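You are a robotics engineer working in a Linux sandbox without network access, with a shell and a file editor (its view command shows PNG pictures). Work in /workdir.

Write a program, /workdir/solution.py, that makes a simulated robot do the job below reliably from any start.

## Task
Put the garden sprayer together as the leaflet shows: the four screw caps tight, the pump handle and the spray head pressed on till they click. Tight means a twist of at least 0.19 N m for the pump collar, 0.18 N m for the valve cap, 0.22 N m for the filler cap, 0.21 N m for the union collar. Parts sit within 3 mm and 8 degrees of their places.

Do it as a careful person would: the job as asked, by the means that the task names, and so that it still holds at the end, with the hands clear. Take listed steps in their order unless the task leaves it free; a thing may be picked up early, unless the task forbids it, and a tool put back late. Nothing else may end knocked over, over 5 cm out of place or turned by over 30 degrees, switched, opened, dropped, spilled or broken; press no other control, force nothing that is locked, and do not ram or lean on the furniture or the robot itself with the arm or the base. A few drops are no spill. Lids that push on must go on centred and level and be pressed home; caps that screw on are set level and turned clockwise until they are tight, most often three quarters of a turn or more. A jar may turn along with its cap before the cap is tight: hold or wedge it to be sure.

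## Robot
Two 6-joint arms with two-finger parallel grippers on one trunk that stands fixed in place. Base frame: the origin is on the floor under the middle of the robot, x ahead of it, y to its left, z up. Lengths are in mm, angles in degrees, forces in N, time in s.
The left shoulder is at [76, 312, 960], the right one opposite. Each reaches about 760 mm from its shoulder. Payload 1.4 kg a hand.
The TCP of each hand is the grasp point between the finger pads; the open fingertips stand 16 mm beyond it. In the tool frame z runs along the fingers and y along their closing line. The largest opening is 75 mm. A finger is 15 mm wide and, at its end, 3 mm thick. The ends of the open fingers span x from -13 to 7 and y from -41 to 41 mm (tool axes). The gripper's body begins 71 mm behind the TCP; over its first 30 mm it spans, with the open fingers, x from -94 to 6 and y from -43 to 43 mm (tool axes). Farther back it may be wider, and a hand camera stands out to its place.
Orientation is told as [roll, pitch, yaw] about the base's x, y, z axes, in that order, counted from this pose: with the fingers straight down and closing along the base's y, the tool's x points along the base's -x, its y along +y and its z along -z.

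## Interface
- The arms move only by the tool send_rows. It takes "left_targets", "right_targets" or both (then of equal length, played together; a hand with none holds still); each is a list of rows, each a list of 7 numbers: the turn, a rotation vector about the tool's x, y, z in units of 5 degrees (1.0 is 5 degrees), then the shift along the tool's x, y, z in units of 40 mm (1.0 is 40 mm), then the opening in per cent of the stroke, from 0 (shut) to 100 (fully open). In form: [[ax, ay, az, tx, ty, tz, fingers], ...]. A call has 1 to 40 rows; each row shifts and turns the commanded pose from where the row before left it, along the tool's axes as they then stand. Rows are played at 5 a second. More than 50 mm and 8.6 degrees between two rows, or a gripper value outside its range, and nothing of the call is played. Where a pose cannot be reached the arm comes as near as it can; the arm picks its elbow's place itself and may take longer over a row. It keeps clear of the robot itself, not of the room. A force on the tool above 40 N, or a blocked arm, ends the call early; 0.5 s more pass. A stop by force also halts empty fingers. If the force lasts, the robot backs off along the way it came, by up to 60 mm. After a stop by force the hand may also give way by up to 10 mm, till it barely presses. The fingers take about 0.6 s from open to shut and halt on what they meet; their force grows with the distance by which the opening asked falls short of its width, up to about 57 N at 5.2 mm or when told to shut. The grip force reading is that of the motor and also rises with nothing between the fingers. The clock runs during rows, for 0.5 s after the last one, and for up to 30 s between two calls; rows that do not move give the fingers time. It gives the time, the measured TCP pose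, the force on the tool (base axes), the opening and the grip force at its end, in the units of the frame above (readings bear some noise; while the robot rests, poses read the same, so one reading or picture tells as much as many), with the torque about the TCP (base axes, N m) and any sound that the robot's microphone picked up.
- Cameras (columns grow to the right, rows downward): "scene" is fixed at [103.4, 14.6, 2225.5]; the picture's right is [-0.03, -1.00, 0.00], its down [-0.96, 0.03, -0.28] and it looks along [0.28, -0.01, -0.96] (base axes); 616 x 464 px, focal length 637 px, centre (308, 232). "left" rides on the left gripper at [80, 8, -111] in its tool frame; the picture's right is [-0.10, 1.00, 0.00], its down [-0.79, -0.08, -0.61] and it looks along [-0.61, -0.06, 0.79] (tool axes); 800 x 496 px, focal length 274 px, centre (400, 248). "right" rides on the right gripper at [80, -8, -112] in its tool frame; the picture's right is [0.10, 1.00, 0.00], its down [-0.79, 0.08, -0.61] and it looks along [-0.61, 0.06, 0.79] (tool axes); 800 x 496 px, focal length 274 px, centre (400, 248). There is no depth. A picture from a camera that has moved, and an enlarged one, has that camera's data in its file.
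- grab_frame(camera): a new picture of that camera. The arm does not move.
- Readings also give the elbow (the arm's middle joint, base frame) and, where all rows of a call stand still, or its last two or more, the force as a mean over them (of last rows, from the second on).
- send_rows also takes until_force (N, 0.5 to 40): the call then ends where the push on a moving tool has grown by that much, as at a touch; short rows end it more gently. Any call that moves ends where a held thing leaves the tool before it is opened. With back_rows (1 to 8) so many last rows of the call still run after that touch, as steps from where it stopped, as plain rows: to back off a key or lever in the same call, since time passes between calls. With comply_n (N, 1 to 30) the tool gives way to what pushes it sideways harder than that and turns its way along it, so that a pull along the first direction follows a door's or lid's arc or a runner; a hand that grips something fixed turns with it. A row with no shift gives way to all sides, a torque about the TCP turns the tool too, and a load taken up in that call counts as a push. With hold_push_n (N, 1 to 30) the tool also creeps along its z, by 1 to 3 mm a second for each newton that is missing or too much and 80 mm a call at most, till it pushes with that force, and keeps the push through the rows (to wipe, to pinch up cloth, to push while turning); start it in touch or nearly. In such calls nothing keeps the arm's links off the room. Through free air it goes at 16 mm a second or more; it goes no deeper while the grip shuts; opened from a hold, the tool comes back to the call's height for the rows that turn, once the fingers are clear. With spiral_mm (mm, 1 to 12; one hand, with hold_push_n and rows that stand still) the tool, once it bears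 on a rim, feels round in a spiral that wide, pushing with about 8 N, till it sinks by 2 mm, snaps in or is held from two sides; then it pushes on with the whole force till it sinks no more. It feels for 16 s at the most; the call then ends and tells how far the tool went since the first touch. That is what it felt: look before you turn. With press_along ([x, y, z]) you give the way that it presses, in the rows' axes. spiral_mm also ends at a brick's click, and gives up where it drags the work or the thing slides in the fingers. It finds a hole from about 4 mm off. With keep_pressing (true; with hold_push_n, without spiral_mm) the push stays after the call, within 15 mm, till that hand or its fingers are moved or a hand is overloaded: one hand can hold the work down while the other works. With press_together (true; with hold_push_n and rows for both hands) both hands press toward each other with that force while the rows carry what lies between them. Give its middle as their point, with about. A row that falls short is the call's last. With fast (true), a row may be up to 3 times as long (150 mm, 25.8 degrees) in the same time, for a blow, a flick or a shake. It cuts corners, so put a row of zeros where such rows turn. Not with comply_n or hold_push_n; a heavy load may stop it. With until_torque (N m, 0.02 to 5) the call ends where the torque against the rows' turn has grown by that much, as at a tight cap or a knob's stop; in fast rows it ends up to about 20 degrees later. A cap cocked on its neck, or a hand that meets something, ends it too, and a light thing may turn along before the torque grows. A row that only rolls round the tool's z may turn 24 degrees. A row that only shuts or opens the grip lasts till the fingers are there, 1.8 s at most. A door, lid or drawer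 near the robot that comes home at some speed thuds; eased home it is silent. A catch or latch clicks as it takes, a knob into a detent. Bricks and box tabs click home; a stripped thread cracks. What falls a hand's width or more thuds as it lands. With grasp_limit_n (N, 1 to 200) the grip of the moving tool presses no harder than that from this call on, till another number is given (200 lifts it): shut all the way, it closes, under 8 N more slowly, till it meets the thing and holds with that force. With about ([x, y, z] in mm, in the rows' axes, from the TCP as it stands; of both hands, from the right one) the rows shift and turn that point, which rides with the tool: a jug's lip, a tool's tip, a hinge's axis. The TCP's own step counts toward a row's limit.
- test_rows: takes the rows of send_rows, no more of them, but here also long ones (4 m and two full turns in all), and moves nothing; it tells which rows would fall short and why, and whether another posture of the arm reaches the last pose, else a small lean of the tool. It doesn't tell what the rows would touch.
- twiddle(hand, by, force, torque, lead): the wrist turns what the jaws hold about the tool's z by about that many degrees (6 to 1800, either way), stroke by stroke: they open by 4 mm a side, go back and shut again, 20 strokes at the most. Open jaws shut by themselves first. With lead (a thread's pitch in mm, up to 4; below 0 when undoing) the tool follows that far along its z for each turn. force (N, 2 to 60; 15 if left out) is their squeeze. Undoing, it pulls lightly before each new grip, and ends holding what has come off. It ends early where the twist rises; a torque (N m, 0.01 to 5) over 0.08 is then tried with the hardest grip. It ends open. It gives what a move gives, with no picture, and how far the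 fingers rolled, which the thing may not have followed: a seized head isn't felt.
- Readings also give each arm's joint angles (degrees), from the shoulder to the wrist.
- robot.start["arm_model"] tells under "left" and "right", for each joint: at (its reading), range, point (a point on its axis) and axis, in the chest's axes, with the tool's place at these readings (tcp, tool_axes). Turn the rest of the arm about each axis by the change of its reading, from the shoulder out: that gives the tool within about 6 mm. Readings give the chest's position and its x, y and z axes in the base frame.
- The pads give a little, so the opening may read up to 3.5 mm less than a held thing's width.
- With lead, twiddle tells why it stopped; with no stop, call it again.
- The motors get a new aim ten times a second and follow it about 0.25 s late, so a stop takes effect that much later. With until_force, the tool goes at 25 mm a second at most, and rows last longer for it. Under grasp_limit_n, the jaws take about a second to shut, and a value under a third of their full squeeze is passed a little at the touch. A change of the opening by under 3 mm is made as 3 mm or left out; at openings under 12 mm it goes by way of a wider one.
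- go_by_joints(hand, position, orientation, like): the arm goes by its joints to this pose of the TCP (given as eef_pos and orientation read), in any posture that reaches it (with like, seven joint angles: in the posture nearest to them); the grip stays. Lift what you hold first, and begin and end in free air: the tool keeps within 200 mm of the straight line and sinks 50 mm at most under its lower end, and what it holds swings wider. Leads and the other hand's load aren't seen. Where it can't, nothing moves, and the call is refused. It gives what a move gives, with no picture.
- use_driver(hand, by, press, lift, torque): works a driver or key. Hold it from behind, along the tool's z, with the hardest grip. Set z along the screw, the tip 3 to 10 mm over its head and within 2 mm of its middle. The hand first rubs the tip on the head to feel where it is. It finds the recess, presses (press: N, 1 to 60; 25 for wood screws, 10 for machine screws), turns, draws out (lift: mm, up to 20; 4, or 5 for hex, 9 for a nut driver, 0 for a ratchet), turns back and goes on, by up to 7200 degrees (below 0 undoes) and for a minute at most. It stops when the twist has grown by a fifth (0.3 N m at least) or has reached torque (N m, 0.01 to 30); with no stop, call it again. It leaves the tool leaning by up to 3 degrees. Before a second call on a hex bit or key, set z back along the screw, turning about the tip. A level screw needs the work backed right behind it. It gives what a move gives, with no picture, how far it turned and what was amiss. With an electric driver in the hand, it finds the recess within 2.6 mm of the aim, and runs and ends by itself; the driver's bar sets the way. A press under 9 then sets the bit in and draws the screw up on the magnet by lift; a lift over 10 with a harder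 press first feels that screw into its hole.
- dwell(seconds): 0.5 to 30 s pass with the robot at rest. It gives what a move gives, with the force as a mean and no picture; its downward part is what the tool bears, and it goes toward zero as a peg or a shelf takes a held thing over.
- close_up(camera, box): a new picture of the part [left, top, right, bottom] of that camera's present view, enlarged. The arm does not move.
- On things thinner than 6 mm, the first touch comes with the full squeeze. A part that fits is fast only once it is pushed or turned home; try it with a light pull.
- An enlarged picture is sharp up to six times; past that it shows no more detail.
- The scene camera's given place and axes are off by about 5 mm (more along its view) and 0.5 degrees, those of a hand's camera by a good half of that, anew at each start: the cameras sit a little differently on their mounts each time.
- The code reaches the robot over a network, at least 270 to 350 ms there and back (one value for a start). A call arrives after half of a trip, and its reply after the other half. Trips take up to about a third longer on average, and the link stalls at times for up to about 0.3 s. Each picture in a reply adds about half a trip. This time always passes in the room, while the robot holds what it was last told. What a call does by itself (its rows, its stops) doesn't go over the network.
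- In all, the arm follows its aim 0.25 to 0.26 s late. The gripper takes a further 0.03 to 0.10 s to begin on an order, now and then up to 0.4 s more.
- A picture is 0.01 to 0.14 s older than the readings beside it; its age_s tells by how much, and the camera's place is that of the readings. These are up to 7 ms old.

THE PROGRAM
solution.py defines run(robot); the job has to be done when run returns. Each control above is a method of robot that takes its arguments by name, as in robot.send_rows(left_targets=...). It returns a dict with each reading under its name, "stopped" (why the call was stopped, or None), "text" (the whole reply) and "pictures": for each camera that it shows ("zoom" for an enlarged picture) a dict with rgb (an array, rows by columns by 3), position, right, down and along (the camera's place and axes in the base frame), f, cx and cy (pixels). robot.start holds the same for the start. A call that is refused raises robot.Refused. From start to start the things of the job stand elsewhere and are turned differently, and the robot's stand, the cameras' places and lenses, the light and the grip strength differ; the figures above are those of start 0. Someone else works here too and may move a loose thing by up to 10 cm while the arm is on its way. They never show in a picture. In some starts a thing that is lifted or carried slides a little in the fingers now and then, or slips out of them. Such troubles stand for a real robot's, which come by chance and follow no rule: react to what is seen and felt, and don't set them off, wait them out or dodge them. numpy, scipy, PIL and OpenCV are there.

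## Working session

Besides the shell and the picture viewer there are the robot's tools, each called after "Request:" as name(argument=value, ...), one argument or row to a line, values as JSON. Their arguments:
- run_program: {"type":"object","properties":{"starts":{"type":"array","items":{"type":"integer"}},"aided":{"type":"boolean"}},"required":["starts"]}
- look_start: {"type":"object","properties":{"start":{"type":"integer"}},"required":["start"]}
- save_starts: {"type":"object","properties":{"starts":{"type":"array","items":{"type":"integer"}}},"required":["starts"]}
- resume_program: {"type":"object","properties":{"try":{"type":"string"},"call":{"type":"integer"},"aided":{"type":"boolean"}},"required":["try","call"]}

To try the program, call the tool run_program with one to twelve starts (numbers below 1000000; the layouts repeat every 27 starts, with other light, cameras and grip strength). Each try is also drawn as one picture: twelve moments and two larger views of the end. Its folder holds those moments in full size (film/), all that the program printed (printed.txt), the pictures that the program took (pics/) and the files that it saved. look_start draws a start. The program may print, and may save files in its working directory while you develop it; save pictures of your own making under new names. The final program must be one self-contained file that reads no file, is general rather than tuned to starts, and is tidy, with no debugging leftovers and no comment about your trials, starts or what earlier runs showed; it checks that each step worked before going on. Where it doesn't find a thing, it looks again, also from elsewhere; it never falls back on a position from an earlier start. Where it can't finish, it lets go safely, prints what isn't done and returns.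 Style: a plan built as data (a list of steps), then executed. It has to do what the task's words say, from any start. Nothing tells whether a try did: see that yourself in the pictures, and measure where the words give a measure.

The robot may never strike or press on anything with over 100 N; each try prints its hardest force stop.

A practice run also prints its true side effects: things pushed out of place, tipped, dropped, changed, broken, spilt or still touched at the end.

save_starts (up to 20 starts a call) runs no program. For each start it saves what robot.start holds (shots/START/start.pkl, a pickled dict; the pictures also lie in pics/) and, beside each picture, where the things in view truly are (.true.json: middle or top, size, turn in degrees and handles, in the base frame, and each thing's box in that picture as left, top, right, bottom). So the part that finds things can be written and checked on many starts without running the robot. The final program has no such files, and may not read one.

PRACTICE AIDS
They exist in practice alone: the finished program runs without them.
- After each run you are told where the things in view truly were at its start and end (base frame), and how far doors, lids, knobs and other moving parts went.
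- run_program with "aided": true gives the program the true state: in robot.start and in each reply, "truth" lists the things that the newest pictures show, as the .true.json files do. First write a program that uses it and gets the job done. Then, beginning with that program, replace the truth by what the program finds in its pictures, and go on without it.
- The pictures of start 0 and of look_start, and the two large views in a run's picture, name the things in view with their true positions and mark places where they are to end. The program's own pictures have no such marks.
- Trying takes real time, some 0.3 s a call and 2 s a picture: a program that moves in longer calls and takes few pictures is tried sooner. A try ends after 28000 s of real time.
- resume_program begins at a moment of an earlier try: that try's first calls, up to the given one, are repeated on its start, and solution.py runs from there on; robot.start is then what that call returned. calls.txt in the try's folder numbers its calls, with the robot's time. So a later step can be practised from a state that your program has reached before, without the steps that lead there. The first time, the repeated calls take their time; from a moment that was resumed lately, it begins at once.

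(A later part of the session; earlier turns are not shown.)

```bash
cd /workdir; cat src/i_find.py
```

```text
from h_cell import *

# --------------------------------------------------------------------------------------
# Finding the loose parts
# --------------------------------------------------------------------------------------

# Middle and spread of each colour, as the logarithms of red to green, blue to green and
# brightness, counted from those of the board.
TINTS = {
    "blue": ((-0.63, 1.0, -0.8), (0.35, 0.4, 9)), "green": ((-0.98, -0.4, -0.8), (0.35, 0.4, 9)),
    "red": ((1.2, 0.13, -0.7), (0.45, 0.2, 9)), "orange": ((0.6, -0.33, 0), (0.24, 0.28, 9)),
    "yellow": ((0.03, -0.8, 0), (0.15, 0.32, 0.7)), "brass": ((0.2, -0.75, -0.6), (0.22, 0.33, 1.0)),
    "black": ((-0.16, 0.28, -1.8), (0.2, 0.18, 0.75)), "white": ((-0.15, 0.2, 0.55), (0.12, 0.14, 0.6)),
    "grey": ((-0.13, 0.21, -0.35), (0.12, 0.12, 0.5)), "steel": ((-0.13, 0.2, -0.3), (0.16, 0.18, 1.1)),
}


def shades(colours):
    logs = np.log(colours + 8)
    return np.stack([logs[..., 0] - logs[..., 1], logs[..., 2] - logs[..., 1], logs.mean(-1)], -1)


def tinted(shade, colour):
    middle, spread = TINTS[colour]
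    return np.minimum(1.5 * np.exp(-0.5 * np.sum(((shade - middle) / spread) ** 2, -1)), 1).astype(np.float32)


def oddness(shade, usual):
    return 1 - np.exp(-0.5 * np.sum(((shade - usual) / (0.12, 0.12, 0.35)) ** 2, -1))


def glitter(view):
    """How far each pixel lies among edges of all directions, as on bright wire."""
    corners = cv2.cornerMinEigenVal(np.log(view.smooth(0.8).mean(2) + 25), 9)
    return corners / (corners + 0.004)


def named(things, name):
    return next(thing for thing in things if thing.name == name)


class Ground:
    """The bench's top as a grid of cells, and the board's shade as each camera saw it last."""

    PITCH = 3.0

    def __init__(self, bench):
        xs, ys = np.arange(-243, 240, self.PITCH), np.arange(-480, 481, self.PITCH)
        self.shape, self.shades = (len(xs), len(ys)), {}
        self.points = np.stack(np.meshgrid(xs, ys, [TABLE], indexing="ij"), -1).reshape(-1, 3)
        for level in (BOARD, 771.0, 779.5, 785.0, TANK_TOP - 0.5):
            below = self.points * [1, 1, 0] + UP * (level - 0.5)
            self.points[np.any([thing.distance(below, 1.0) < 0 for thing in bench], axis=0), 2] = level
        above = self.points + 4 * UP
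        self.open = np.all([thing.distance(above, 3.0) > 2 for thing in bench], axis=0)

    def blur(self, values, sigma):
        grid = np.asarray(values, np.float32).reshape(*self.shape, -1)
        return cv2.GaussianBlur(grid, (0, 0), sigma / self.PITCH).reshape(np.shape(values))

    def match(self, signs, part):
        """How well the signs round each cell fill a resting part's footprint, of any heading, and end there."""
        reach = int((part.size + 15) / self.PITCH)
        distances = self.PITCH * np.hypot(*np.mgrid[-reach:reach + 1, -reach:reach + 1])
        grid, matches = signs.reshape(self.shape).astype(np.float32), []
        for rest in part.rests:
            radii = np.linalg.norm((part.skin[::3] - part.middle) @ rest[:2].T, axis=1)
            inside = np.exp(-0.5 * ((distances[..., None] - radii) / 2.5) ** 2).sum(-1) / np.maximum(distances, 4)
            around = np.abs(distances - radii.max() - 11) < 4
            matches.append(cv2.filter2D(grid, -1, inside / inside.sum() - 0.4 * around / around.sum()))
        return np.max(matches, axis=0).ravel()

    def levels(self, points):
        cells = np.clip(np.rint((points - self.points[0])[..., :2] / self.PITCH).astype(int),
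                        0, np.subtract(self.shape, 1))
        return self.points[:, 2].reshape(self.shape)[cells[..., 0], cells[..., 1]]

    def near(self, spot, radius):
        return np.linalg.norm(self.points[:, :2] - spot[:2], axis=1) < radius

    def under(self, part, margin):
        """The cells on which a part lies."""
        cells = self.near(part.centre, part.size + margin)
        cells[cells] = cdist(self.points[cells, :2], apply(part.pose, part.skin)[:, :2]).min(1) < margin
        return cells


class Survey:
    """What some views show of the ground, and the parts that lie on it."""

    def __init__(self, ground, things):
        self.ground, self.things, self.views, self.boards = ground, things, [], []
        self.cover = np.zeros(len(ground.points))
        self.tints = {colour: np.zeros(len(ground.points)) for colour in TINTS}

    def add(self, view):
        ground = self.ground
        points = ground.points + 4 * UP
        seen = ground.open & view.sees(points, self.things)
        pixels = view.project(points)[0]
        shade = shades(sample(view.smooth(0.8), pixels))
        board = seen & (ground.points[:, 2] == BOARD)
        if board.sum() > 300:
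            ground.shades[view.camera] = np.median(shade[board], 0)
        elif view.camera not in ground.shades:
            return
        self.boards.append(ground.shades[view.camera])
        shade -= self.boards[-1]
        odd = np.zeros(len(points))
        for level in np.unique(ground.points[seen, 2]):
            cells = seen & (ground.points[:, 2] == level)
            usual = np.median(shade[cells], 0)
            for sigma in (60, 25):
                alike = cells * (1 - oddness(shade, usual))
                usual = ground.blur(shade * alike[:, None], sigma) / (ground.blur(alike, sigma)[:, None] + 1e-6)
            odd += cells * oddness(shade, usual)
        sight = view.eye - points
        weight = (seen * np.minimum(view.f / np.linalg.norm(sight, axis=1) / 1.3, 1)
                  * np.minimum(unit(sight)[:, 2] / 0.6, 1))
        self.cover += weight
        for colour, total in self.tints.items():
            cue = sample(glitter(view), view.project(points + 4 * UP)[0]) if colour == "steel" else odd
            total += weight * cue * tinted(shade, colour)
        view.forget()
        self.views.append(view)

    def spots(self, part, taken, count):
        """The places that look most like the part's colour and shape."""
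        signs = self.tints[COLOURS[part.name]] / (self.cover + 0.3) * ~taken
        left, spots = self.ground.match(signs, part) * self.ground.open, []
        least = max(0.25 * left.max(), 0.015)
        while len(spots) < count and left.max() > least:
            spot = self.ground.points[np.argmax(left)].copy()
            for _ in range(3):
                cells = self.ground.near(spot, part.size + 5)
                spot[:2] = np.average(self.ground.points[cells, :2], 0, signs[cells] ** 2 + 1e-9)
            left[self.ground.near(self.ground.points[np.argmax(left)], 1.2 * part.size + 8)] = 0
            spots.append(spot)
        return spots

    def closely(self, part, point):
        """Whether two of the views are close ones of a part at a point."""
        return sum(view.shows(view.project(point)[0]) and view.f / np.linalg.norm(view.eye - point)
                   > 0.7 * view.size[1] / (3 * part.size + 70) for view in self.views) > 1

    def views_of(self, part, spot, middle):
        """The sharpest views of a spot, cut round a middle; they heed the edges beside the part's colour."""
        around = spot + np.array([[0, 0, 10], [8, 0, 8], [-8, 0, 8], [0, 8, 8], [0, -8, 8], [0, 0, 20]])
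        worth = [view.sees(around, self.things).mean() * view.f / np.linalg.norm(view.eye - spot)
                 for view in self.views]
        views, colour = [], COLOURS[part.name]
        for i in [i for i in np.argsort(worth)[::-1][:4] if worth[i] > 0.5]:
            view = self.views[i].cut(middle, 1.7 * part.size + 25)
            shade = shades(view.smooth(0.8))
            view.tint = tinted(shade - self.boards[i], colour)
            if colour == "steel":
                view.tint = cv2.blur(view.tint, (7, 7)) * glitter(view) ** 2
            elif colour in ("white", "grey"):
                usual = cv2.medianBlur(cv2.resize(view.rgb, (48, 48), interpolation=cv2.INTER_AREA), 21)
                usual = shades(cv2.resize(usual, tuple(view.size)).astype(np.float32))
                view.tint *= np.sqrt(oddness(shade, usual))
            view.tint = cv2.blur(cv2.morphologyEx(view.tint, cv2.MORPH_CLOSE, np.ones((5, 5))), (3, 3))
            view.heed = 0.15 + cv2.blur(cv2.dilate(view.tint, np.ones((9, 9))), (5, 5))
            views.append(view)
        return views

    def lying(self, part, spot, rest, uneven):
        """Turns and middles with which a part lies near a spot, in about one of its ways of resting."""
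        random, count = np.random.default_rng(0), 2500
        lean = uneven * 0.3 * random.normal(size=(count, 3)) * [1, 1, 0] * (random.random((count, 1)) < 0.7)
        turns = rot(lean) @ rot(np.outer(random.uniform(0, 2 * np.pi, count), UP)) @ rest
        middles = spot + (3 + part.size / 4) * random.normal(size=(count, 3)) * [1, 1, 0]
        middles[:, 2] = (random.choice(self.ground.points[self.ground.near(spot, part.size), 2], count)
                         - (turns[:, 2] @ (part.outposts - part.middle).T).min(1))
        return turns, middles

    def leaning(self, part, spot):
        """Turns and middles with which a part stands on the ground near a spot and leans on something higher."""
        random, count = np.random.default_rng(0), 60000
        turns = Rotation.from_quat(random.normal(size=(count, 4))).as_matrix()
        middles = (spot + (5 + part.size / 2) * random.normal(size=(count, 3))) * [1, 1, 0]
        placed = (part.outposts - part.middle) @ np.swapaxes(turns, 1, 2) + middles[:, None]
        levels = self.ground.levels(placed)
        depths = levels - placed[..., 2]
        middles[:, 2] = depths.max(1)
        feet = depths[np.arange(count), placed[..., 2].argmin(1)] > middles[:, 2] - 6
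        propped = np.ptp(levels, axis=1) > 1
        kept = np.argsort(~(feet & propped), kind="stable")[:8000]
        return turns[kept], middles[kept]

    def standing_out(self, part, view, spot):
        """Where a view has a part's colour in a patch no wider than the part, and not on the leaflet."""
        pixels = np.stack(np.meshgrid(*(np.arange(0, size, 4) for size in view.size)), -1)
        leaflet = named(self.things, "leaflet").hides(view.eye, view.eye + 900 * view.rays(pixels.reshape(-1, 2)))
        leaflet = cv2.dilate(leaflet.reshape(pixels.shape[:2]).astype(np.float32), np.ones((3, 3)))
        tint = view.tint * (1 - 0.8 * cv2.resize(leaflet, tuple(view.size)))
        return tint + 0.3 - 0.8 * cv2.GaussianBlur(tint, (0, 0), part.radius * view.f / np.linalg.norm(view.eye - spot))

    def filling(self, part, views, tints, turns, middles, uneven):
        """Poses near the given ones in which the part lies best within the views' tints."""
        random, points = np.random.default_rng(1), part.outposts - part.middle
        for keep, jitter in ((120, 1.0), (40, 0.5), (40, 0.0)):
            placed = points @ np.swapaxes(turns, 1, 2) + middles[:, None]
            scores = sum(np.mean(np.where(view.shows(pixels), sample(tint, pixels), 0.4), 1)
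                         for view, tint in zip(views, tints) for pixels in [view.project(placed)[0]])
            best = np.argsort(-scores)[:keep]
            if jitter:
                best, noise = np.repeat(best, 1600 // keep), jitter * random.normal(size=(2, 1600 // keep * keep, 3))
                turns = rot(noise[0] * [0.07 * uneven, 0.07 * uneven, 0.1]) @ turns[best]
                middles = middles[best] + noise[1] * [2, 2, 1.5 * uneven]
        return [(scores[i] / len(views), pose(middles[i] - turns[i] @ part.middle, turns[i])) for i in best]

    def guesses(self, part, spot, views, uneven):
        """The likeliest poses, unlike each other, in which the part can rest near a spot."""
        def unlike(found, count, apart):
            kept, used = [], 2 if part.round else slice(3)
            for score, place in sorted(found, key=lambda f: -f[0]):
                if all(np.linalg.norm(place[:3, used] - other[:3, used]) > apart for _, other in kept):
                    kept.append((score, place))
            return kept[:count]

        span = np.arange(-2, 3) * 1.5
        shifts = np.array([pose([x, y, z]) for x in span for y in span for z in span[1:4]])
        found, tints = [], [view.tint for view in views]
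        families = [(tints, *self.lying(part, spot, rest, uneven)) for rest in part.rests]
        if uneven:
            families.append(([self.standing_out(part, view, spot) for view in views], *self.leaning(part, spot)))
        for family in families:
            for filled, place in unlike(self.filling(part, views, *family, uneven), 4, 0.2):
                lying = part.round and abs(place[2, 2]) < 0.6
                for part.pose in [place] + ([turned(place, np.pi * UP, apply(place, part.middle))] if lying else []):
                    edges = [Edges(view, part, (), 5, 60) for view in views]
                    scores = sum(likeness(e.view, [e], shifts, 2.5) for e in edges if len(e)) + np.zeros(len(shifts))
                    found.append((filled + 2 * scores.max() / len(views), shifts[np.argmax(scores)] @ part.pose))
        return [place for _, place in unlike(found, 5, 0.3)]

    def judge(self, part, place, views, rough):
        """Fits a part from a pose near its own, and weighs what the views show of it."""
        part.pose, eyes = place, [view.pose for view in views]
        Fit(views, [part], [([part], twists(part.centre, 2, 6 if rough else 3))], (4, 2), self.things, 5)
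        cameras = [([view], twists(view.eye, 0.4, 0.05)) for view in views]
        fit = Fit(views, [part], [([part], twists(part.centre, 1.5, 2))] + cameras, (1.5,), self.things, 5)
        skin, colours = apply(part.pose, part.outposts), [np.zeros(1)]
        for view, before in zip(views, eyes):
            colours.append(sample(view.tint, view.project(skin)[0])[view.sees(skin, self.things)])
            view.pose = before
        colour = max(float(np.concatenate(colours).mean()), 0.4 * (part.pale and part.near_home()))
        evidence = sum(np.sum((g.hits - part.crispness + 0.1) * g.telling * g.depth / g.view.f) for g in fit.groups)
        sharp = [unit(part.centre - view.eye) for view in views if fit.support(view=view)[1] > 15
                 and part.size * view.f / np.linalg.norm(part.centre - view.eye) > 21]
        parallax = max((angle_between(a, b) for a in sharp for b in sharp), default=0)
        return Finding(part, part.pose, evidence * colour ** 2, fit.support()[0] - part.crispness, colour, parallax)

    def either_way(self, part, place, views, rough):
        """The finding for a pose or, as a cap looks much the same end for end, for the reversed one."""
        finding = self.judge(part, place, views, rough)
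        if finding.surplus < -0.1 or part.reversible or not part.round:
            return finding
        return max(finding, self.judge(part, part.reversed(finding.pose), views, True),
                   key=lambda found: found.evidence)

    def black_cap(self, part, place):
        """The filler cap's ends look alike in outline, so its pose is put right by other signs.

        Where it stands, its open end shows by a bore that is darker than the rim. Where it lies
        along its last axis, it hasn't turned end for end.
        """
        upright = place[2, 2] > 0
        if abs(place[2, 2]) < 0.7:
            return part.reversed(place) if part.placed and part.axis @ place[:3, 2] < -0.7 else place
        turns = np.arange(36) * np.pi / 18
        ring = np.column_stack([np.cos(turns), np.sin(turns), 0 * turns])
        rim, bore = (apply(place, radius * ring + UP * part.height * upright) for radius in (19.6, 15.5))
        contrasts = []
        for view in self.views_of(part, rim.mean(0) - 8 * UP, rim.mean(0)):
            light = [np.log(sample(view.smooth(1.0), view.project(points)[0]).mean(1) + 10) for points in (rim, bore)]
            contrasts += list((light[0] - light[1])[view.sees(rim + UP, self.things)])
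        return part.reversed(place) if contrasts and (np.median(contrasts) > 0.25) == upright else place

    def findings(self, part, expected, spots):
        """What speaks for the part being in the expected poses or, failing that, at the spots."""
        findings = []
        for place in expected:
            middle, top = apply(place, part.middle), apply(place, part.outposts)[:, 2].max()
            views = self.views_of(part, np.array([*middle[:2], top - 8]), middle)
            findings += [self.either_way(part, place, views, True)] if views else []
        for spot in spots:
            if any(finding.sure for finding in findings):
                break
            views = self.views_of(part, spot, spot + UP * part.size / 2)
            uneven = np.ptp(self.ground.points[self.ground.near(spot, part.size + 4), 2]) > 1
            for place in self.guesses(part, spot, views, uneven) if views else ():
                findings.append(self.either_way(part, place, views, uneven))
        return findings


class Finding(namedtuple("Finding", "part pose evidence surplus colour parallax")):
    """A pose that a part may have. The surplus is the share of its outline seen beyond what is needed."""

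    @property
    def likely(self):
        least_colour = np.interp(self.surplus, [0.2, 0.4], [0.33, 0.18])
        return self.surplus > 0.06 and self.colour > least_colour and self.evidence > 0

    @property
    def fair(self):
        return self.likely and self.parallax > 12

    @property
    def sure(self):
        return self.surplus > 0.26 and self.colour > 0.45 and self.parallax > 20


class Finder:
    """Looks for the lost parts with the hands' cameras."""

    def __init__(self, cell):
        self.cell, self.ground = cell, Ground(cell.bench)

    def lost(self):
        return [part for part in self.cell.parts.values() if part.state == "lost"]

    def search(self, wanted, views=()):
        """While parts are missing, the arms keep well above the bench."""
        before = {part: part.centre for part in wanted if part.placed}
        for arm in self.cell.arms:
            self.cell.park(arm)
        self.cell.wary = True
        try:
            self.look_for(wanted, views)
        finally:
            self.cell.wary = False
        for part, centre in before.items():
            part.trusted = np.linalg.norm(part.centre - centre) < 3

    def expected(self, part):
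        """Where a part was last, where it may have been put, and where it may hang over its neck."""
        places = [part.pose] * part.placed + [pose(STANDS[name]) for name in STANDS if name == part.name]
        if part.placed and part.near_home():
            upright = rot(swing(part.axis, UP)) @ part.pose[:3, :3]
            places += [pose([*part.home[:2, 3], height], upright) for height in (part.home[2, 3], part.catch_height)]
        return places

    def look_for(self, wanted, views):
        """Looks first where the wanted parts were last, then round there, then all over the bench."""
        cell, ground = self.cell, self.ground
        survey, inspected = Survey(ground, cell.things()), []
        for view in views:
            survey.add(view)
        last = {part: self.expected(part) for part in self.lost()}
        for part in (part for part in wanted if part.placed):
            spot = ground.points[np.argmin(np.linalg.norm((ground.points - part.centre)[:, :2], axis=1))]
            self.inspect(survey, part, apply(part.home, UP * part.height) if part.near_home()
                         else spot + UP * min(part.size / 2, 15))
            inspected.append((part, spot))
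        self.conclude(survey, last, 0, inspected)
        x, y, _ = ground.points.T
        bench = (x < 185) & (np.abs(y) < 410)
        around = np.any([ground.near(part.centre, 135) if part.placed else bench for part in wanted], axis=0)
        for region, cover in ((around, 1.3), (bench, 1.3), (ground.open, 2.6)):
            if all(part.state != "lost" for part in wanted):
                return
            self.sweep(survey, region * np.maximum(cover - survey.cover, 0), cover)
            self.conclude(survey, last, 3, inspected)
            for part in wanted * 3:
                spots = survey.spots(part, self.taken(inspected, part), 1) if part.state == "lost" else []
                for spot in spots:
                    self.inspect(survey, part, spot + UP * min(part.size / 2, 15))
                    inspected.append((part, spot))
                    self.conclude(survey, last, 0, inspected)

    def conclude(self, survey, last, count, inspected):
        """Accepts what has been found. A part that has strayed gets a closer look where it is likely to be."""
        for finding in self.accept(survey, last, count, inspected):
            part = finding.part
            if part.placed and part.state == "lost" and len(last[part]) < 6:
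                last[part].append(finding.pose)
                self.inspect(survey, part, apply(finding.pose, part.middle))
                self.accept(survey, last, 0, inspected)

    def scan(self, survey, target, field, earlier, across=False):
        """Takes a view with the nearer arm, or with the one across the bench."""
        arm = self.cell.arms[int((target[1] < 0) != across)]
        for arm in (arm, self.cell.other(arm)):
            try:
                return survey.add(self.cell.scan(arm, target, field, earlier))
            except Trouble:
                log("scan failed")  #D
                self.cell.park(arm)

    def sweep(self, survey, need, cover):
        """Takes views of the ground where it has been seen least."""
        need = need * self.ground.open
        for _ in range(10):
            lack = self.ground.blur(np.minimum(need, np.maximum(cover - survey.cover, 0)), 35)
            target = self.ground.points[np.argmax(lack * self.ground.open)]
            if lack.max() < 0.12:
                return
            log("sweep", target, lack.max())  #D
            earlier = [view for view in survey.views if view.sees(target[None] + 9 * UP, survey.things)[0]]
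            self.scan(survey, target + 12 * UP, 320, earlier)
            need = need * np.where(self.ground.near(target, 70), 0.4, 1)

    def inspect(self, survey, part, target):
        """Takes two close views of a place; near the bench's middle, one with each arm."""
        log("inspect", part.name, target)  #D
        first = len(survey.views)
        for across in (False, abs(target[1]) < 100):
            self.scan(survey, target, 3 * part.size + 70, survey.views[first:], across)

    def taken(self, inspected=(), part=None):
        """The cells on which known parts lie, or where a part has been looked for in vain."""
        cells = [self.ground.under(p, 7) for p in self.cell.parts.values() if p.state == "loose"]
        cells += [self.ground.near(spot, part.size + 8) for p, spot in inspected if p is part]
        return np.any(cells + [~self.ground.open], axis=0)

    def accept(self, survey, last, count, inspected):
        """Takes the best findings for true if they are sure or were seen from near. Tells the other likely ones."""
        while True:
            findings, taken, before = [], self.taken(), len(self.lost())
            for part in self.lost():
                place = part.pose
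                spots = [spot for p, spot in inspected[-1:] if COLOURS[p.name] == COLOURS[part.name]]
                findings += survey.findings(part, last[part], spots + survey.spots(part, taken, count))
                part.pose = place
            claimed, likely = [], []
            for finding in sorted(findings, key=lambda f: -f.evidence):
                part, centre = finding.part, apply(finding.pose, finding.part.middle)
                if any(other is part or np.linalg.norm(middle - centre) < 15 for other, middle in claimed):
                    continue
                claimed.append((part, centre))
                log("  finding", part.name, centre, angle_between(finding.pose[:3, 2], UP), np.array(finding[2:]), survey.closely(part, centre))  #D
                if self.clashes(part, finding.pose):
                    continue
                if finding.sure or finding.fair and survey.closely(part, centre):
                    place = survey.black_cap(part, finding.pose) if part.name == "filler cap" else finding.pose
                    part.pose, part.state, part.placed = self.settled(part, place), "loose", True
                    survey.things.append(part)
                elif finding.likely:
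                    likely.append(finding)
            if len(self.lost()) in (0, before):
                return likely

    def clashes(self, part, place):
        """Whether a part in this pose would lie deep inside another, a neck or the prop, or under the table."""
        skin = apply(place, part.skin)
        others = [(other, 1.5) for other in self.cell.parts.values() if other.state == "loose"]
        others += [(named(self.cell.bench, "prop"), 1.5), (named(self.cell.bench, "necks"), -1.0)]
        return (skin[:, 2].min() < TABLE - 4
                or any(np.mean(other.distance(skin, 3.0) < near) > 0.3 for other, near in others))

    def settled(self, part, place):
        """A pose as found, made to lie on the ground where that is level."""
        part.pose = place
        if part.reversible and part.axis[2] < 0:
            part.pose = part.reversed(place)
        levels = self.ground.points[self.ground.under(part, 3), 2]
        if len(levels) and np.ptp(levels) < 1 and part.round:
            for rest in part.rests:
                wanted = unit(part.axis * [1, 1, 0]) * np.sqrt(max(1 - rest[2, 2] ** 2, 0)) + UP * rest[2, 2]
                laid = part.laid(rot(swing(part.axis, wanted)) @ part.pose[:3, :3],
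                                 np.array([*part.centre[:2], levels[0]]))
                if angle_between(part.axis, wanted) < 7 and abs(apply(laid, part.middle)[2] - part.centre[2]) < 3:
                    return laid
        return part.pose
```

Request:
run_program(
  starts=[246],
  aided=true,
)

```text
start 246: the program ran to its end; ended at 273 s after 119 calls; force stops 0; side effects: none; picture: runs/065_start246/film.png
truly, at the start (base frame, mm): neck seal middle [365.0, 197.0, 768.0], turned -90.0 degrees; pump barrel middle [300.0, 188.0, 808.0], turned 47.0 degrees; piston rod middle [510.0, 212.0, 832.0], turned -90.0 degrees; guide bush middle [450.0, 161.0, 770.0], turned -146.0 degrees; valve pin middle [362.0, 300.0, 786.0], turned -44.0 degrees; valve spring middle [281.0, 285.0, 772.0], turned 100.0 degrees; filler sieve middle [259.0, -26.0, 783.0], turned -127.0 degrees; dip tube middle [510.0, -173.0, 811.0], turned -90.0 degrees; brass riser middle [392.0, -125.0, 793.0], turned 52.0 degrees; pump collar middle [440.0, 314.0, 783.0], turned -94.0 degrees; pump handle middle [334.0, 70.0, 777.0], turned 38.0 degrees; valve cap middle [247.0, 62.0, 775.0], turned -150.0 degrees; filler cap middle [266.0, -234.0, 774.0], turned -43.0 degrees; union collar middle [502.0, -285.0, 778.0], turned 83.0 degrees; spray head middle [372.0, -279.0, 773.0], turned 106.0 degrees; sprayer tank middle [450.0, 17.0, 809.0], turned -90.0 degrees
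truly, at the end (base frame, mm): neck seal middle [450.0, 16.0, 858.0], turned -35.0 degrees; pump barrel middle [300.0, 188.0, 808.0], turned 47.0 degrees; piston rod middle [510.0, 212.0, 832.0], turned -90.0 degrees; valve pin middle [362.0, 300.0, 786.0], turned -44.0 degrees; valve spring middle [281.0, 285.0, 772.0], turned 100.0 degrees; filler sieve middle [420.0, 92.0, 840.0], turned -95.0 degrees; dip tube middle [510.0, -173.0, 811.0], turned -90.0 degrees; brass riser middle [392.0, -125.0, 793.0], turned 52.0 degrees; pump collar middle [440.0, 314.0, 783.0], turned -94.0 degrees; pump handle middle [334.0, 70.0, 777.0], turned 39.0 degrees; valve cap middle [247.0, 62.0, 775.0], turned -150.0 degrees; filler cap middle [266.0, -234.0, 774.0], turned -43.0 degrees; union collar middle [502.0, -285.0, 778.0], turned 83.0 degrees; spray head middle [372.0, -279.0, 773.0], turned 106.0 degrees; sprayer tank middle [450.0, 17.0, 809.0], turned -90.0 degrees; garden sprayer board middle [495.0, 17.0, 773.0], turned -90.0 degrees
```

```bash
cd /workdir; cat src/j_grasp.py; cat src/k_skill.py
```

```text
from i_find import *
from functools import cached_property, lru_cache

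# --------------------------------------------------------------------------------------
# Choosing grasps
# --------------------------------------------------------------------------------------

# The cylinders by which a part may be held: radius, lower and upper end.
GRIPS = {
    "sieve": [(17.1, 34.3, 43), (13.1, 2, 34)], "seal": [(20.3, 0, 12)], "pin": [(3, 6, 47)],
    "dip tube": [(11, 86.8, 99), (5, 20, 84)], "spring": [(6.2, 0, 19.7)],
    "barrel": [(22.9, 84.2, 92.8), (16.2, 2.2, 84)], "riser": [(5.5, 14, 61)], "rod": [(4.9, 95, 139), (4.9, 12, 95)],
    "bush": [(18.9, 8.3, 17)], "filler cap": [(21.95, 0, 22.7)], "valve cap": [(15.9, 0, 25)],
    "union collar": [(16.45, 0, 31.4)], "pump collar": [(28.85, 0, 41.8)], "handle": [(21.95, 19.1, 26.1)],
    "head": [(13, 0, 39)],
}
NOZZLE_GRIP = (6.05, 15, 50)
TILTS = (-90, -75, -60, -45, -30, -15, 0, 10, 20, 28, 35, 42, 50, 60, 70, 80, 90)
YAWS = np.arange(0, 360, 10.0)
# How far a hand rises for each mm that it draws back along its fingers.
LIFTS = (0.6, 0.0, 10.0)


def spun(degrees):
    """Turns about z, as an array of poses."""
    poses = np.tile(np.eye(4), (np.size(degrees), 1, 1))
    poses[:, :3, :3] = rot(np.outer(np.radians(degrees), UP))
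    return poses


def pose_shifts(shifts):
    """What must be added to poses to shift them."""
    added = np.zeros(np.shape(shifts)[:-1] + (4, 4))
    added[..., :3, 3] = shifts
    return added


def placed_balls(balls, tools):
    """The centres of balls that ride on each of the tools."""
    return balls[:, :3] @ np.swapaxes(tools[:, :3, :3], 1, 2) + tools[:, None, :3, 3]


class Grasp:
    """Poses of the tool on a part that differ only by their turn round the cylinder that is held.

    A grasp on a ring's wall lies aside from the axis, and doesn't squash the ring.
    """

    def __init__(self, part, zone, cylinder, tilt, height, depth, aside=0.0):
        radius, low, high = cylinder
        axes = tool_axes(0, tilt)
        self.part, self.zone, self.first = part, zone, pose(UP * height + axes @ [0, aside, -depth], axes)
        self.width, self.point = 2 * radius, apply(zone, UP * height)
        self.aside, self.soft = aside, part.soft and not aside
        self.lean = angle_between(self.zone[:3, :3] @ axes[:, 2], -UP) if zone[2, 2] > 0.9 else 180.0
        line = np.arange(low, high, 0.5) - height
        x, z = line * axes[2, 0], depth + line * axes[2, 2]
        pad = (z < 15) & (z > -12) & (x < 7) & (x > np.minimum(z - 21, -6))
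        self.touch = 0.5 * pad.sum()
        hidden_foot = (radius < 8) * max(11 - height - line[pad].min(initial=0), 0)
        self.cost = 6 / max(min(self.touch, 16), 0.1) + abs(tilt - 28) / 100 + (depth - 8) / 20 + hidden_foot / 15
        self.label = (zone[2, 2].round(), radius, tilt, round(height, 1), depth, self.touch)  #D

    @cached_property
    def tools(self):
        return self.zone @ spun(YAWS) @ self.first

    @cached_property
    def fits(self):
        """For each turn, whether the shut hand meets nothing else of the part."""
        balls = hand_balls(self.width)
        centres = placed_balls(balls, self.tools[:1] if self.part.round else self.tools)
        rooms = self.part.distance(apply(self.part.pose, centres.reshape(-1, 3)), np.tile(balls[:, 3], len(centres)))
        return np.resize((rooms.reshape(len(centres), -1) - balls[:, 3]).min(1) > -0.5, len(YAWS))


@lru_cache(maxsize=None)
def grasps_of(part):
    zones = [(np.eye(4), cylinder) for cylinder in GRIPS[part.name]] + [(NOZZLE_PLACE, NOZZLE_GRIP)] * (not part.round)
    if not part.reversible:
        zones += [(zone @ pose(UP * (low + high), np.diag([1.0, -1, -1])), (radius, low, high))
                  for zone, (radius, low, high) in zones]
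    grasps = []
    for zone, (radius, low, high) in zones:
        heights = high + np.array([5, 3.5, 2, 0, -2, -4, -7, -11, -16, -24, -32])
        grasps += [Grasp(part, zone, (radius, low, high), tilt, height, depth) for tilt in TILTS
                   for height in heights[heights > low + 2]
                   for depth in ((8, 11, 13.5, 16) if abs(tilt) >= 45 and radius < 14 else (8,))]
    return sorted((grasp for grasp in grasps if grasp.touch >= 4.5), key=lambda grasp: grasp.cost)


@lru_cache(maxsize=None)
def wall_grasps_of(ring):
    """Grasps with one finger inside a ring. That finger is flat, so it stays a little off the wall's middle."""
    half_width = 3.0
    grasps = [Grasp(ring, np.eye(4), (half_width, 0, ring.height), tilt, ring.height + above, 8,
                    side * (ring.radius - half_width))
              for tilt in (10, 20, 28, 35, 42) for above in (2, 3.5) for side in (1, -1)]
    return sorted(grasps, key=lambda grasp: grasp.cost)


# How an arm takes a part or leaves it: the way back leads to free air, and the hand has room to
# turn clockwise by the sweep.
Stop = namedtuple("Stop", "cost arm site tool opening back sweep")


def cheapest(stops):
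    return min(filter(None, stops), key=lambda stop: stop.cost, default=None)


class Site:
    """A pose in which a part rests, and from which it can be lifted straight up by the rise.

    The hand needs more room there, by the share of doubt of each mm from its fingertips, and less
    by the leeway.
    """

    def __init__(self, cell, part, place, rise, cost=0.0, doubt=0.0, leeway=0.0):
        self.cell, self.part, self.place, self.rise, self.cost = cell, part, place, rise, cost
        self.doubt, self.leeway, self.known = doubt, leeway, {}

    def stops(self, arm, grasp):
        """The Stop, or None, for each turn of a grasp."""
        if (arm, grasp) not in self.known:
            before, self.part.pose = self.part.pose, self.place
            self.known[arm, grasp] = self.find_stops(arm, grasp)
            self.part.pose = before
        return self.known[arm, grasp]

    def room(self, arm, tools, shift, opening, without=()):
        postures, slack = arm.postures(tools + pose_shifts(shift))
        rooms = self.cell.clearance(arm, postures, opening, None, without, True, 14.0, self.doubt)
        return np.where(slack > 3, rooms + self.leeway, -1)

    def dimness(self, arm, tools, point):
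        """How far other things come into the camera's line of sight to a point, or it faces away from the tank."""
        eyes = (tools @ arm.mount)[:, :3, 3]
        line = (eyes + np.linspace(0.2, 0.8, 8)[:, None, None] * (point - eyes)).reshape(-1, 3)
        rooms = np.min([thing.distance(line, 10.0) for thing in self.cell.things(self.part)], axis=0)
        facing = np.sum(unit(point - eyes) * unit([100, 0, TANK_TOP] - eyes), 1)
        return np.clip(1 - rooms.reshape(-1, len(tools)).min(0) / 10, 0, 1) + np.clip(0.6 - facing, 0, 0.5)

    def find_stops(self, arm, grasp):
        tools, stops, balls = self.place @ grasp.tools, [None] * len(YAWS), hand_balls(grasp.width)
        centres = placed_balls(balls, tools)
        floor = np.where((centres[..., 0] > BOARD_X[0]) & (np.abs(centres[..., 1]) < BOARD_Y[1]), BOARD, TABLE)
        left = (tools[:, 2, 2] < 0.3) & ((centres[..., 2] - balls[:, 3] - floor).min(1) > 1 - self.leeway)
        if not left.any():
            return stops
        postures, slack = arm.postures(tools)
        slack = np.minimum(slack, arm.postures(shifted(tools, UP * self.rise))[1])
        left &= slack > 7
        rooms, own = np.zeros(len(tools)), [self.part]
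        if left.any():
            rooms[left] = self.room(arm, tools[left], np.zeros(3), grasp.width, own)
        if not (rooms > 1).any():
            return stops
        rooms, dimness = rooms * grasp.fits, self.dimness(arm, tools, apply(self.place, grasp.point))
        for play in (6.0, 3.5):
            opening, near = min(grasp.width + 2 * play, STROKE), rooms * [stop is None for stop in stops]
            for share, without in ((0, ()), (0.4, own), (1, own)):
                left = near > 1
                if left.any():
                    near[left] = np.minimum(
                        near[left], self.room(arm, tools[left], UP * self.rise * share, opening, without))
            for lift in LIFTS:
                backs, least = 45 * unit(lift * UP - tools[:, :3, 2]), near * [stop is None for stop in stops]
                for share in (0.12, 0.3, 0.5, 0.75, 1):
                    left, far = least > 1, np.zeros(len(tools))
                    if left.any():
                        far[left] = self.room(arm, tools[left], backs[left] * share, opening)
                    least = np.minimum(least, far)
                for i in np.nonzero((least > 1) & (far > 3))[0]:
                    cost = (0.8 / min(least[i], 4) + 3 / min(slack[i], 25) + 1 / min(far[i], 12) + 0.6 / play
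                            + max(75 - postures[i, 2], 0) / 70 + abs(postures[i, 4]) / 300 + abs(postures[i, 5]) / 600)
                    stops[i] = Stop(cost + 0.6 * dimness[i] + self.cost, arm, self, tools[i], opening, backs[i], 0.0)
        return stops


def strokes(stops):
    """Stops from which the hand can go on clockwise through the stops of the next turns."""
    for first, stop in enumerate(stops):
        run = []
        while len(run) < 13 and stops[first - len(run)]:
            run.append(stops[first - len(run)])
            if len(run) > 3:
                cost = np.mean([s.cost for s in run]) / 2 + max(s.cost for s in run) / 2 + 4 / (len(run) - 1)
                yield stop._replace(cost=cost, opening=min(s.opening for s in run), sweep=YAWS[len(run) - 1])


class Planner:
    """Its plans are a grasp and a stop at each of some sites."""

    LEAST_COST = 0.55

    def __init__(self, cell, ground):
        self.cell, self.ground = cell, ground

    def best(self, part, routes, most_lean=180.0, stroking=False, grasps=grasps_of):
        """The best plan that leads through the sites of one of the routes, or None.

        The most lean is that of the tool from the part's axis.
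        """
        best = np.inf, None
        for grasp in grasps(part):
            for arm, sites in ((arm, sites) for sites in routes for arm in self.cell.arms):
                if (grasp.cost + sum(self.LEAST_COST + site.cost for site in sites) > best[0]
                        or grasp.lean > most_lean or not all(any(s.stops(arm, grasp)) for s in sites)):
                    continue
                stops = [site.stops(arm, grasp) for site in sites]
                stops = [strokes(stops[0])] if stroking else stops
                for choice in [list(map(cheapest, stops))] if part.round else zip(*stops):
                    cost = grasp.cost + sum(stop.cost for stop in choice) if all(choice) else np.inf
                    if cost < best[0]:
                        best = cost, (grasp, *choice)
        return best[1]

    def starts(self, part, leeway):
        """The sites that stand for a loose part's pose."""
        for rise in (28, 45, 60, 80, 105):
            skin = apply(part.pose, part.skin) + UP * (rise - 10)
            if all(thing.distance(skin, 3.0).min() > 2 for thing in self.cell.things(part)):
                break
        places = [part.pose] + [part.reversed(part.pose)] * part.reversible
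        return [Site(self.cell, part, place, rise, leeway=leeway) for place in places]

    def rests(self, part, turns=None, lift=0.0):
        """Sites at which a part can be laid down, upright or on its side, at the board's most open spots."""
        points = self.ground.points[::7]
        x, y, z = points.T
        points = points[(z == BOARD) & (x > BOARD_X[0] + 50) & (x < -40) & (np.abs(y) < BOARD_Y[1] - 50)]
        rooms = np.min([thing.distance(points + 9 * UP, 90.0) for thing in self.cell.things(part)
                        if thing.name not in ("board", "table")], axis=0)
        spots = [points[np.argmax(rooms * (side * points[:, 1] > 60))] for side in (1, -1)]
        sites = []
        for rest in turns or [turn for turn in part.rests if -0.2 < turn[2, 2] < 0.5 or turn[2, 2] > 0.99]:
            headings = YAWS[:1] if part.round and abs(rest[2, 2]) > 0.99 else YAWS[::3]
            sites += [Site(self.cell, part, part.laid(turn[:3, :3] @ rest, spot + UP * lift), 28)
                      for spot in spots for turn in spun(headings)]
        return [site for site in sites if all(
            thing.distance(apply(site.place, part.outposts) + 4 * UP, 3.0).min() > 2
            for thing in self.cell.things(part))]

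    def put_down(self, arm):
        """A stop at which an arm can let go of what it holds, on the board or as near above it as may be."""
        part, grasp = arm.load, arm.grasp
        held = int(np.argmin([gap(tool, inv(arm.in_hand))[1] for tool in grasp.tools]))
        for lift in (0, 12, 30, 60):
            for turns in (None, part.rests + [part.pose[:3, :3]]):
                stops = [site.stops(arm, grasp) for site in self.rests(part, turns, lift)]
                stop = cheapest(cheapest(each) if part.round else each[held] for each in stops)
                if stop:
                    return stop
        raise Trouble(f"there is no place for the {part.name}")

    def unhooking(self, ring, starts):
        """A plan that lifts a ring by its wall off what it lies round, and lays it flat elsewhere."""
        return self.best(ring, [(start, rest) for rest in self.rests(ring, [np.eye(3)]) for start in starts],
                         grasps=wall_grasps_of)

    def staging(self, part, starts, goals):
        """A plan that lays a part down so that it can be taken to a goal or, failing that, otherwise."""
        stray = []
        for rest in self.rests(part):
            plan = self.best(part, [(start, rest) for start in starts])
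            if plan and self.best(part, [(goal, rest) for goal in goals]):
                return plan
            stray += [plan] * bool(plan)
        return stray[self.cell.random.integers(len(stray))] if stray else None
from j_grasp import *
from hooks import S  #D

# --------------------------------------------------------------------------------------
# Taking, carrying and watching parts
# --------------------------------------------------------------------------------------


def on_neck(neck, height):
    return np.array([*NECKS[neck], height])


def yaw_of(place):
    return float(np.degrees(np.arctan2(place[1, 0], place[0, 0])))


class Hands:
    SOFT_SQUEEZE = 12

    def __init__(self, robot):
        self.cell = Cell(robot)
        self.finder = Finder(self.cell)
        self.planner = Planner(self.cell, self.finder.ground)

    def prepare(self):
        cell, views = self.cell, []
        for arm in cell.arms:
            cell.park(arm)
        for arm in cell.arms:
            views += cell.calibrate(arm)
            cell.park(arm)
        self.finder.search(self.finder.lost(), views)

    def find(self, part):
        for _ in range(2):
            if part.state == "lost":
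                self.finder.search([part])
        if part.state == "lost":
            raise Impasse(f"the {part.name} isn't found")

    # ---- holding

    def strays(self, arm, part, spread):
        """The ways in which an arm's camera may find a resting part off its place: the spring only across its sight."""
        if part.state == "fitted" and part.round:
            return part.play()
        heading = 0.0 if part.round and abs(part.axis[2]) > 0.99 else 0.7 * spread
        sight = axis_pose(part.centre, part.centre - arm.camera[:3, 3])
        shifts, axes = ([spread, spread, 0], sight) if part.name == "spring" else ([spread, spread, 0.7], None)
        return np.hstack([twists(part.centre, shifts, 0, axes), twists(part.centre, 0, [0.3, 0.3, heading])])

    def reach(self, part, stop):
        """Brings the open fingers round a part, looking at it before and after. Tells the tool's pose."""
        cell, arm = self.cell, stop.arm
        hold, expected = inv(part.pose) @ stop.tool, part.pose
        cell.travel(arm, shifted(stop.tool, stop.back), opening=stop.opening)
        cell.orient(arm)
        for spread in (3.0, 1.0):
            before = part.pose
            fit = cell.observe([(arm, part.centre, 2.6 * part.size + 25)], [(part, self.strays(arm, part, spread))])
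            log("  look", part.name, fit.support(part), part.pose[:3, 3] - before[:3, 3], gap(before, part.pose)[1], "nudge", gap(arm.nudge @ arm.tool, arm.tool))  #D
            if not fit.shows(part) or np.linalg.norm(part.centre - apply(expected, part.middle)) > 7:
                part.pose = before
                if spread > 1 and not part.trusted:
                    part.lose()
                    raise Trouble(f"the {part.name} isn't where it was")
            if spread > 1:
                arm.way_out = stop
                arm.approach(part.pose @ hold, 10 * unit(stop.back), within=1.2, tries=2)
        if gap(arm.tool, part.pose @ hold)[0] > 1.4:
            arm.approach(part.pose @ hold, 10 * unit(stop.back), within=1.2, tries=3)
        log("  at grasp", twist_between(part.pose @ hold, arm.tool) * [1, 1, 1, 57, 57, 57])  #D
        part.trusted = False
        return part.pose @ hold

    def close(self, arm, part, width, squeeze, soft=False):
        """Shuts the fingers on a part. In a soft grasp it may give way to half its width."""
        least, most = (0.3 * width, width) if soft else (width - 4.5, width + 1.5)
        arm.grip(0, grasp_limit_n=self.SOFT_SQUEEZE if part.soft else squeeze)
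        log("  gripped", arm.opening, "of", width)  #D
        if not max(least, 1.5) < arm.opening < most:
            part.lose()
            raise Trouble(f"the fingers don't hold the {part.name}")

    def take(self, part, grasp, stop, squeeze=30):
        arm = stop.arm
        grasp.cost += 0.1  # If the part has to be taken again, another grasp gets its chance.
        self.reach(part, stop)
        self.close(arm, part, grasp.width, squeeze, grasp.soft)
        arm.take(part, grasp)

    def pick(self, part, grasp, stop):
        """Takes a part and lifts it. A seal that doesn't give way is hooked round something, and is left for now."""
        arm, part.pose = stop.arm, stop.site.place
        log(part.name, arm.side, grasp.label, stop.cost, stop.site.rise, arm.posture(stop.tool))  #D
        self.cell.park(self.cell.other(arm))
        self.take(part, grasp, stop)
        stiff = grasp.soft and arm.opening > 0.55 * grasp.width
        if stiff and not (part.hooked or part.unhooked):
            part.hooked = True
            raise Trouble(f"the {part.name} doesn't give way in the fingers")
        part.hooked, part.unhooked = False, part.hooked
        arm.way_out, lifted = None, shifted(arm.tool, UP * stop.site.rise)
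        if stiff:
            # It gives way as it is lifted, and fingers that are held to a force would not follow.
            arm.grip(0.42 * grasp.width, grasp_limit_n=200)
            arm.slide(shifted(arm.tool, 10 * UP), 3.0)
            log("  squashed", arm.opening)  #D
            arm.grip(0, grasp_limit_n=self.SOFT_SQUEEZE)
            log("  squashed", arm.opening)  #D
        if arm.slide(lifted, 6.0):
            arm.way_out = stop
            self.withdraw(arm)
            part.lose()
            raise Trouble(f"the {part.name} doesn't come free")

    def withdraw(self, arm):
        """Opens the fingers and takes them away from the place where they are."""
        stop, arm.way_out, arm.grasp = arm.way_out, None, None
        if arm.load:
            arm.unload()
        arm.grip(stop.opening)
        arm.slide(shifted(arm.tool, stop.back), 7.0)

    def back_off(self, arm):
        """Opens fingers that have lost their part, as they may have shut on another, and leaves by the roomiest way."""
        def room(back):
            postures, slack = arm.postures([shifted(arm.tool, back * share) for share in (0.2, 0.4, 0.7, 1)])
            return np.minimum(self.cell.clearance(arm, postures), 8).sum() - 100 * (slack.min() < 0)

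        grasp, arm.grasp = arm.grasp, None
        arm.grip(min(grasp.width + 9, STROKE))
        if self.cell.clearance(arm, arm.angles)[0] < 15:
            arm.slide(shifted(arm.tool, max((45 * unit(lift * UP - arm.tool[:3, 2]) for lift in LIFTS), key=room)), 7.0)

    def slips(self, arm, scale):
        """The ways in which a held part may have moved in the fingers."""
        pads = apply(arm.tool, [0, 0, 8])
        return twists(pads, np.array([1.5, 0.4, 1.5]) * scale, np.array([1.2, 3, 1.2]) * scale, arm.tool)

    def lay_down(self, stop):
        """Puts the held part on the board; it is then looked for anew."""
        cell, arm, part = self.cell, stop.arm, stop.arm.load
        cell.travel(arm, shifted(stop.tool, UP * stop.site.rise))
        cell.orient(arm)
        before = arm.in_hand
        if not cell.observe([(arm, part.centre, 2.6 * part.size + 25)], [(part, self.slips(arm, 1.5))]).shows(part):
            arm.hold(arm.tool @ before)
        balls = hand_balls(arm.opening)
        lowest = min(apply(stop.tool @ arm.in_hand, part.skin)[:, 2].min(),
                     np.min(apply(stop.tool, balls[:, :3])[:, 2] - balls[:, 3]) - 1)
        arm.approach(shifted(stop.tool, UP * (BOARD + 0.3 - lowest)), 9 * UP, within=1.5, tries=2)
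        arm.way_out = stop
        self.withdraw(arm)

    def free_hand(self, arm):
        """After a step has gone wrong, leaves the hand empty and in free air."""
        if arm.way_out:
            self.withdraw(arm)
        elif arm.load:
            part, foot = arm.load, arm.load.pose[:3, 3]
            if part.near_home():
                arm.slide(shifted(arm.tool, UP * max(part.clear_height + 10 - foot[2], 0)), 5.0)
            self.cell.park(self.cell.other(arm))
            self.lay_down(self.planner.put_down(arm))
        elif arm.grasp:
            self.back_off(arm)

    # ---- watching

    def post_watcher(self, arm, tools, part, place, height):
        """Takes the other arm to where it sees a part from the side, and its neck at a height.

        The working arm is to go through the tool poses; at the first, the part is at the place.
        """
        cell, watcher = self.cell, self.cell.other(arm)
        postures = arm.postures(np.array(tools))[0]
        busy = arm.balls(postures, STROKE).reshape(-1, 4)
        across = unit(np.cross(UP, place[:3, 3] - (tools[0] @ arm.mount)[:3, 3]))

        def cost(sight, distance, postures):
            return 1.2 * (1 - np.abs(sight @ across)) + np.abs(sight[:, 2] + 0.4) + distance / 600

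        hiding = cell.things(part) + arm.blinds(postures[0], arm.opening)
        ring = (part.radius + 3) * spun(YAWS[::3])[:, :3, 0] + [*place[:2, 3], height + 4]
        sights = np.vstack([apply(place, part.outposts[:24]), ring])
        cell.travel(watcher, cell.viewpoint(watcher, sights.mean(0), cost, keep_off=(busy, hiding), sights=sights))
        cell.orient(watcher)

    def orient(self):
        for arm in self.cell.arms:
            self.cell.orient(arm)

    def watch(self, part, sought):
        """Looks with both cameras at a part on or over its neck."""
        low, high = part.home[:3, 3] * [1, 1, 0] + 835 * UP, apply(part.pose, UP * part.height)
        field = max(105.0, np.linalg.norm(high - low) + 30)
        return self.cell.observe([(arm, (low + high) / 2, field) for arm in self.cell.arms], sought)

    def sight(self, arm, guide=None, scale=0.5):
        """Finds the held part, and the guide that it is to go onto."""
        part = arm.load
        for scale in (scale, 2.0, 4.0):
            before, sought = arm.in_hand, [(part, self.slips(arm, scale))]
            if guide:
                guide.pose = guide.home
                sought.append((guide, 1.3 * guide.play()))
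            fit = self.watch(part, sought)
            log("  sight", fit.support(part), guide and fit.support(guide), "off", part.pose[:3, 3] - part.home[:3, 3] * [1, 1, 0], "guide", guide and (apply(guide.pose, UP * guide.height) - guide.home[:3, 3])[:2], "lean", np.degrees(swing(part.axis, UP))[:2], "F", arm.force, "hand", apply(arm.in_hand, [0, 0, 0]))  #D
            if fit.shows(part):
                if guide and fit.support(guide)[0] < 0.3 and fit.support(guide)[1] > 30:
                    guide.lose()
                    raise Trouble(f"the {guide.name} isn't in its place")
                return
            arm.hold(arm.tool @ before)
            self.orient()
        raise Trouble(f"the {part.name} isn't seen in the hand")

    def measure(self, part):
        """Finds a part that has been let go on its neck."""
        expected = part.pose
        for scale in (1.0, 2.5):
            part.pose = expected
            ways = twists(part.centre, np.array([1, 1, 2.5]) * scale, np.array([2, 2, 0 if part.round else 3]) * scale)
            fit = self.watch(part, [(part, ways)])
            log("  measure", part.name, fit.support(part), part.pose[:3, 3] - part.home[:3, 3] * [1, 1, 0], angle_between(part.axis, UP), yaw_of(part.pose))  #D
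            if fit.shows(part):
                return
            self.orient()
        part.pose = expected
        part.lose()
        raise Trouble(f"the {part.name} isn't seen on its neck")
```

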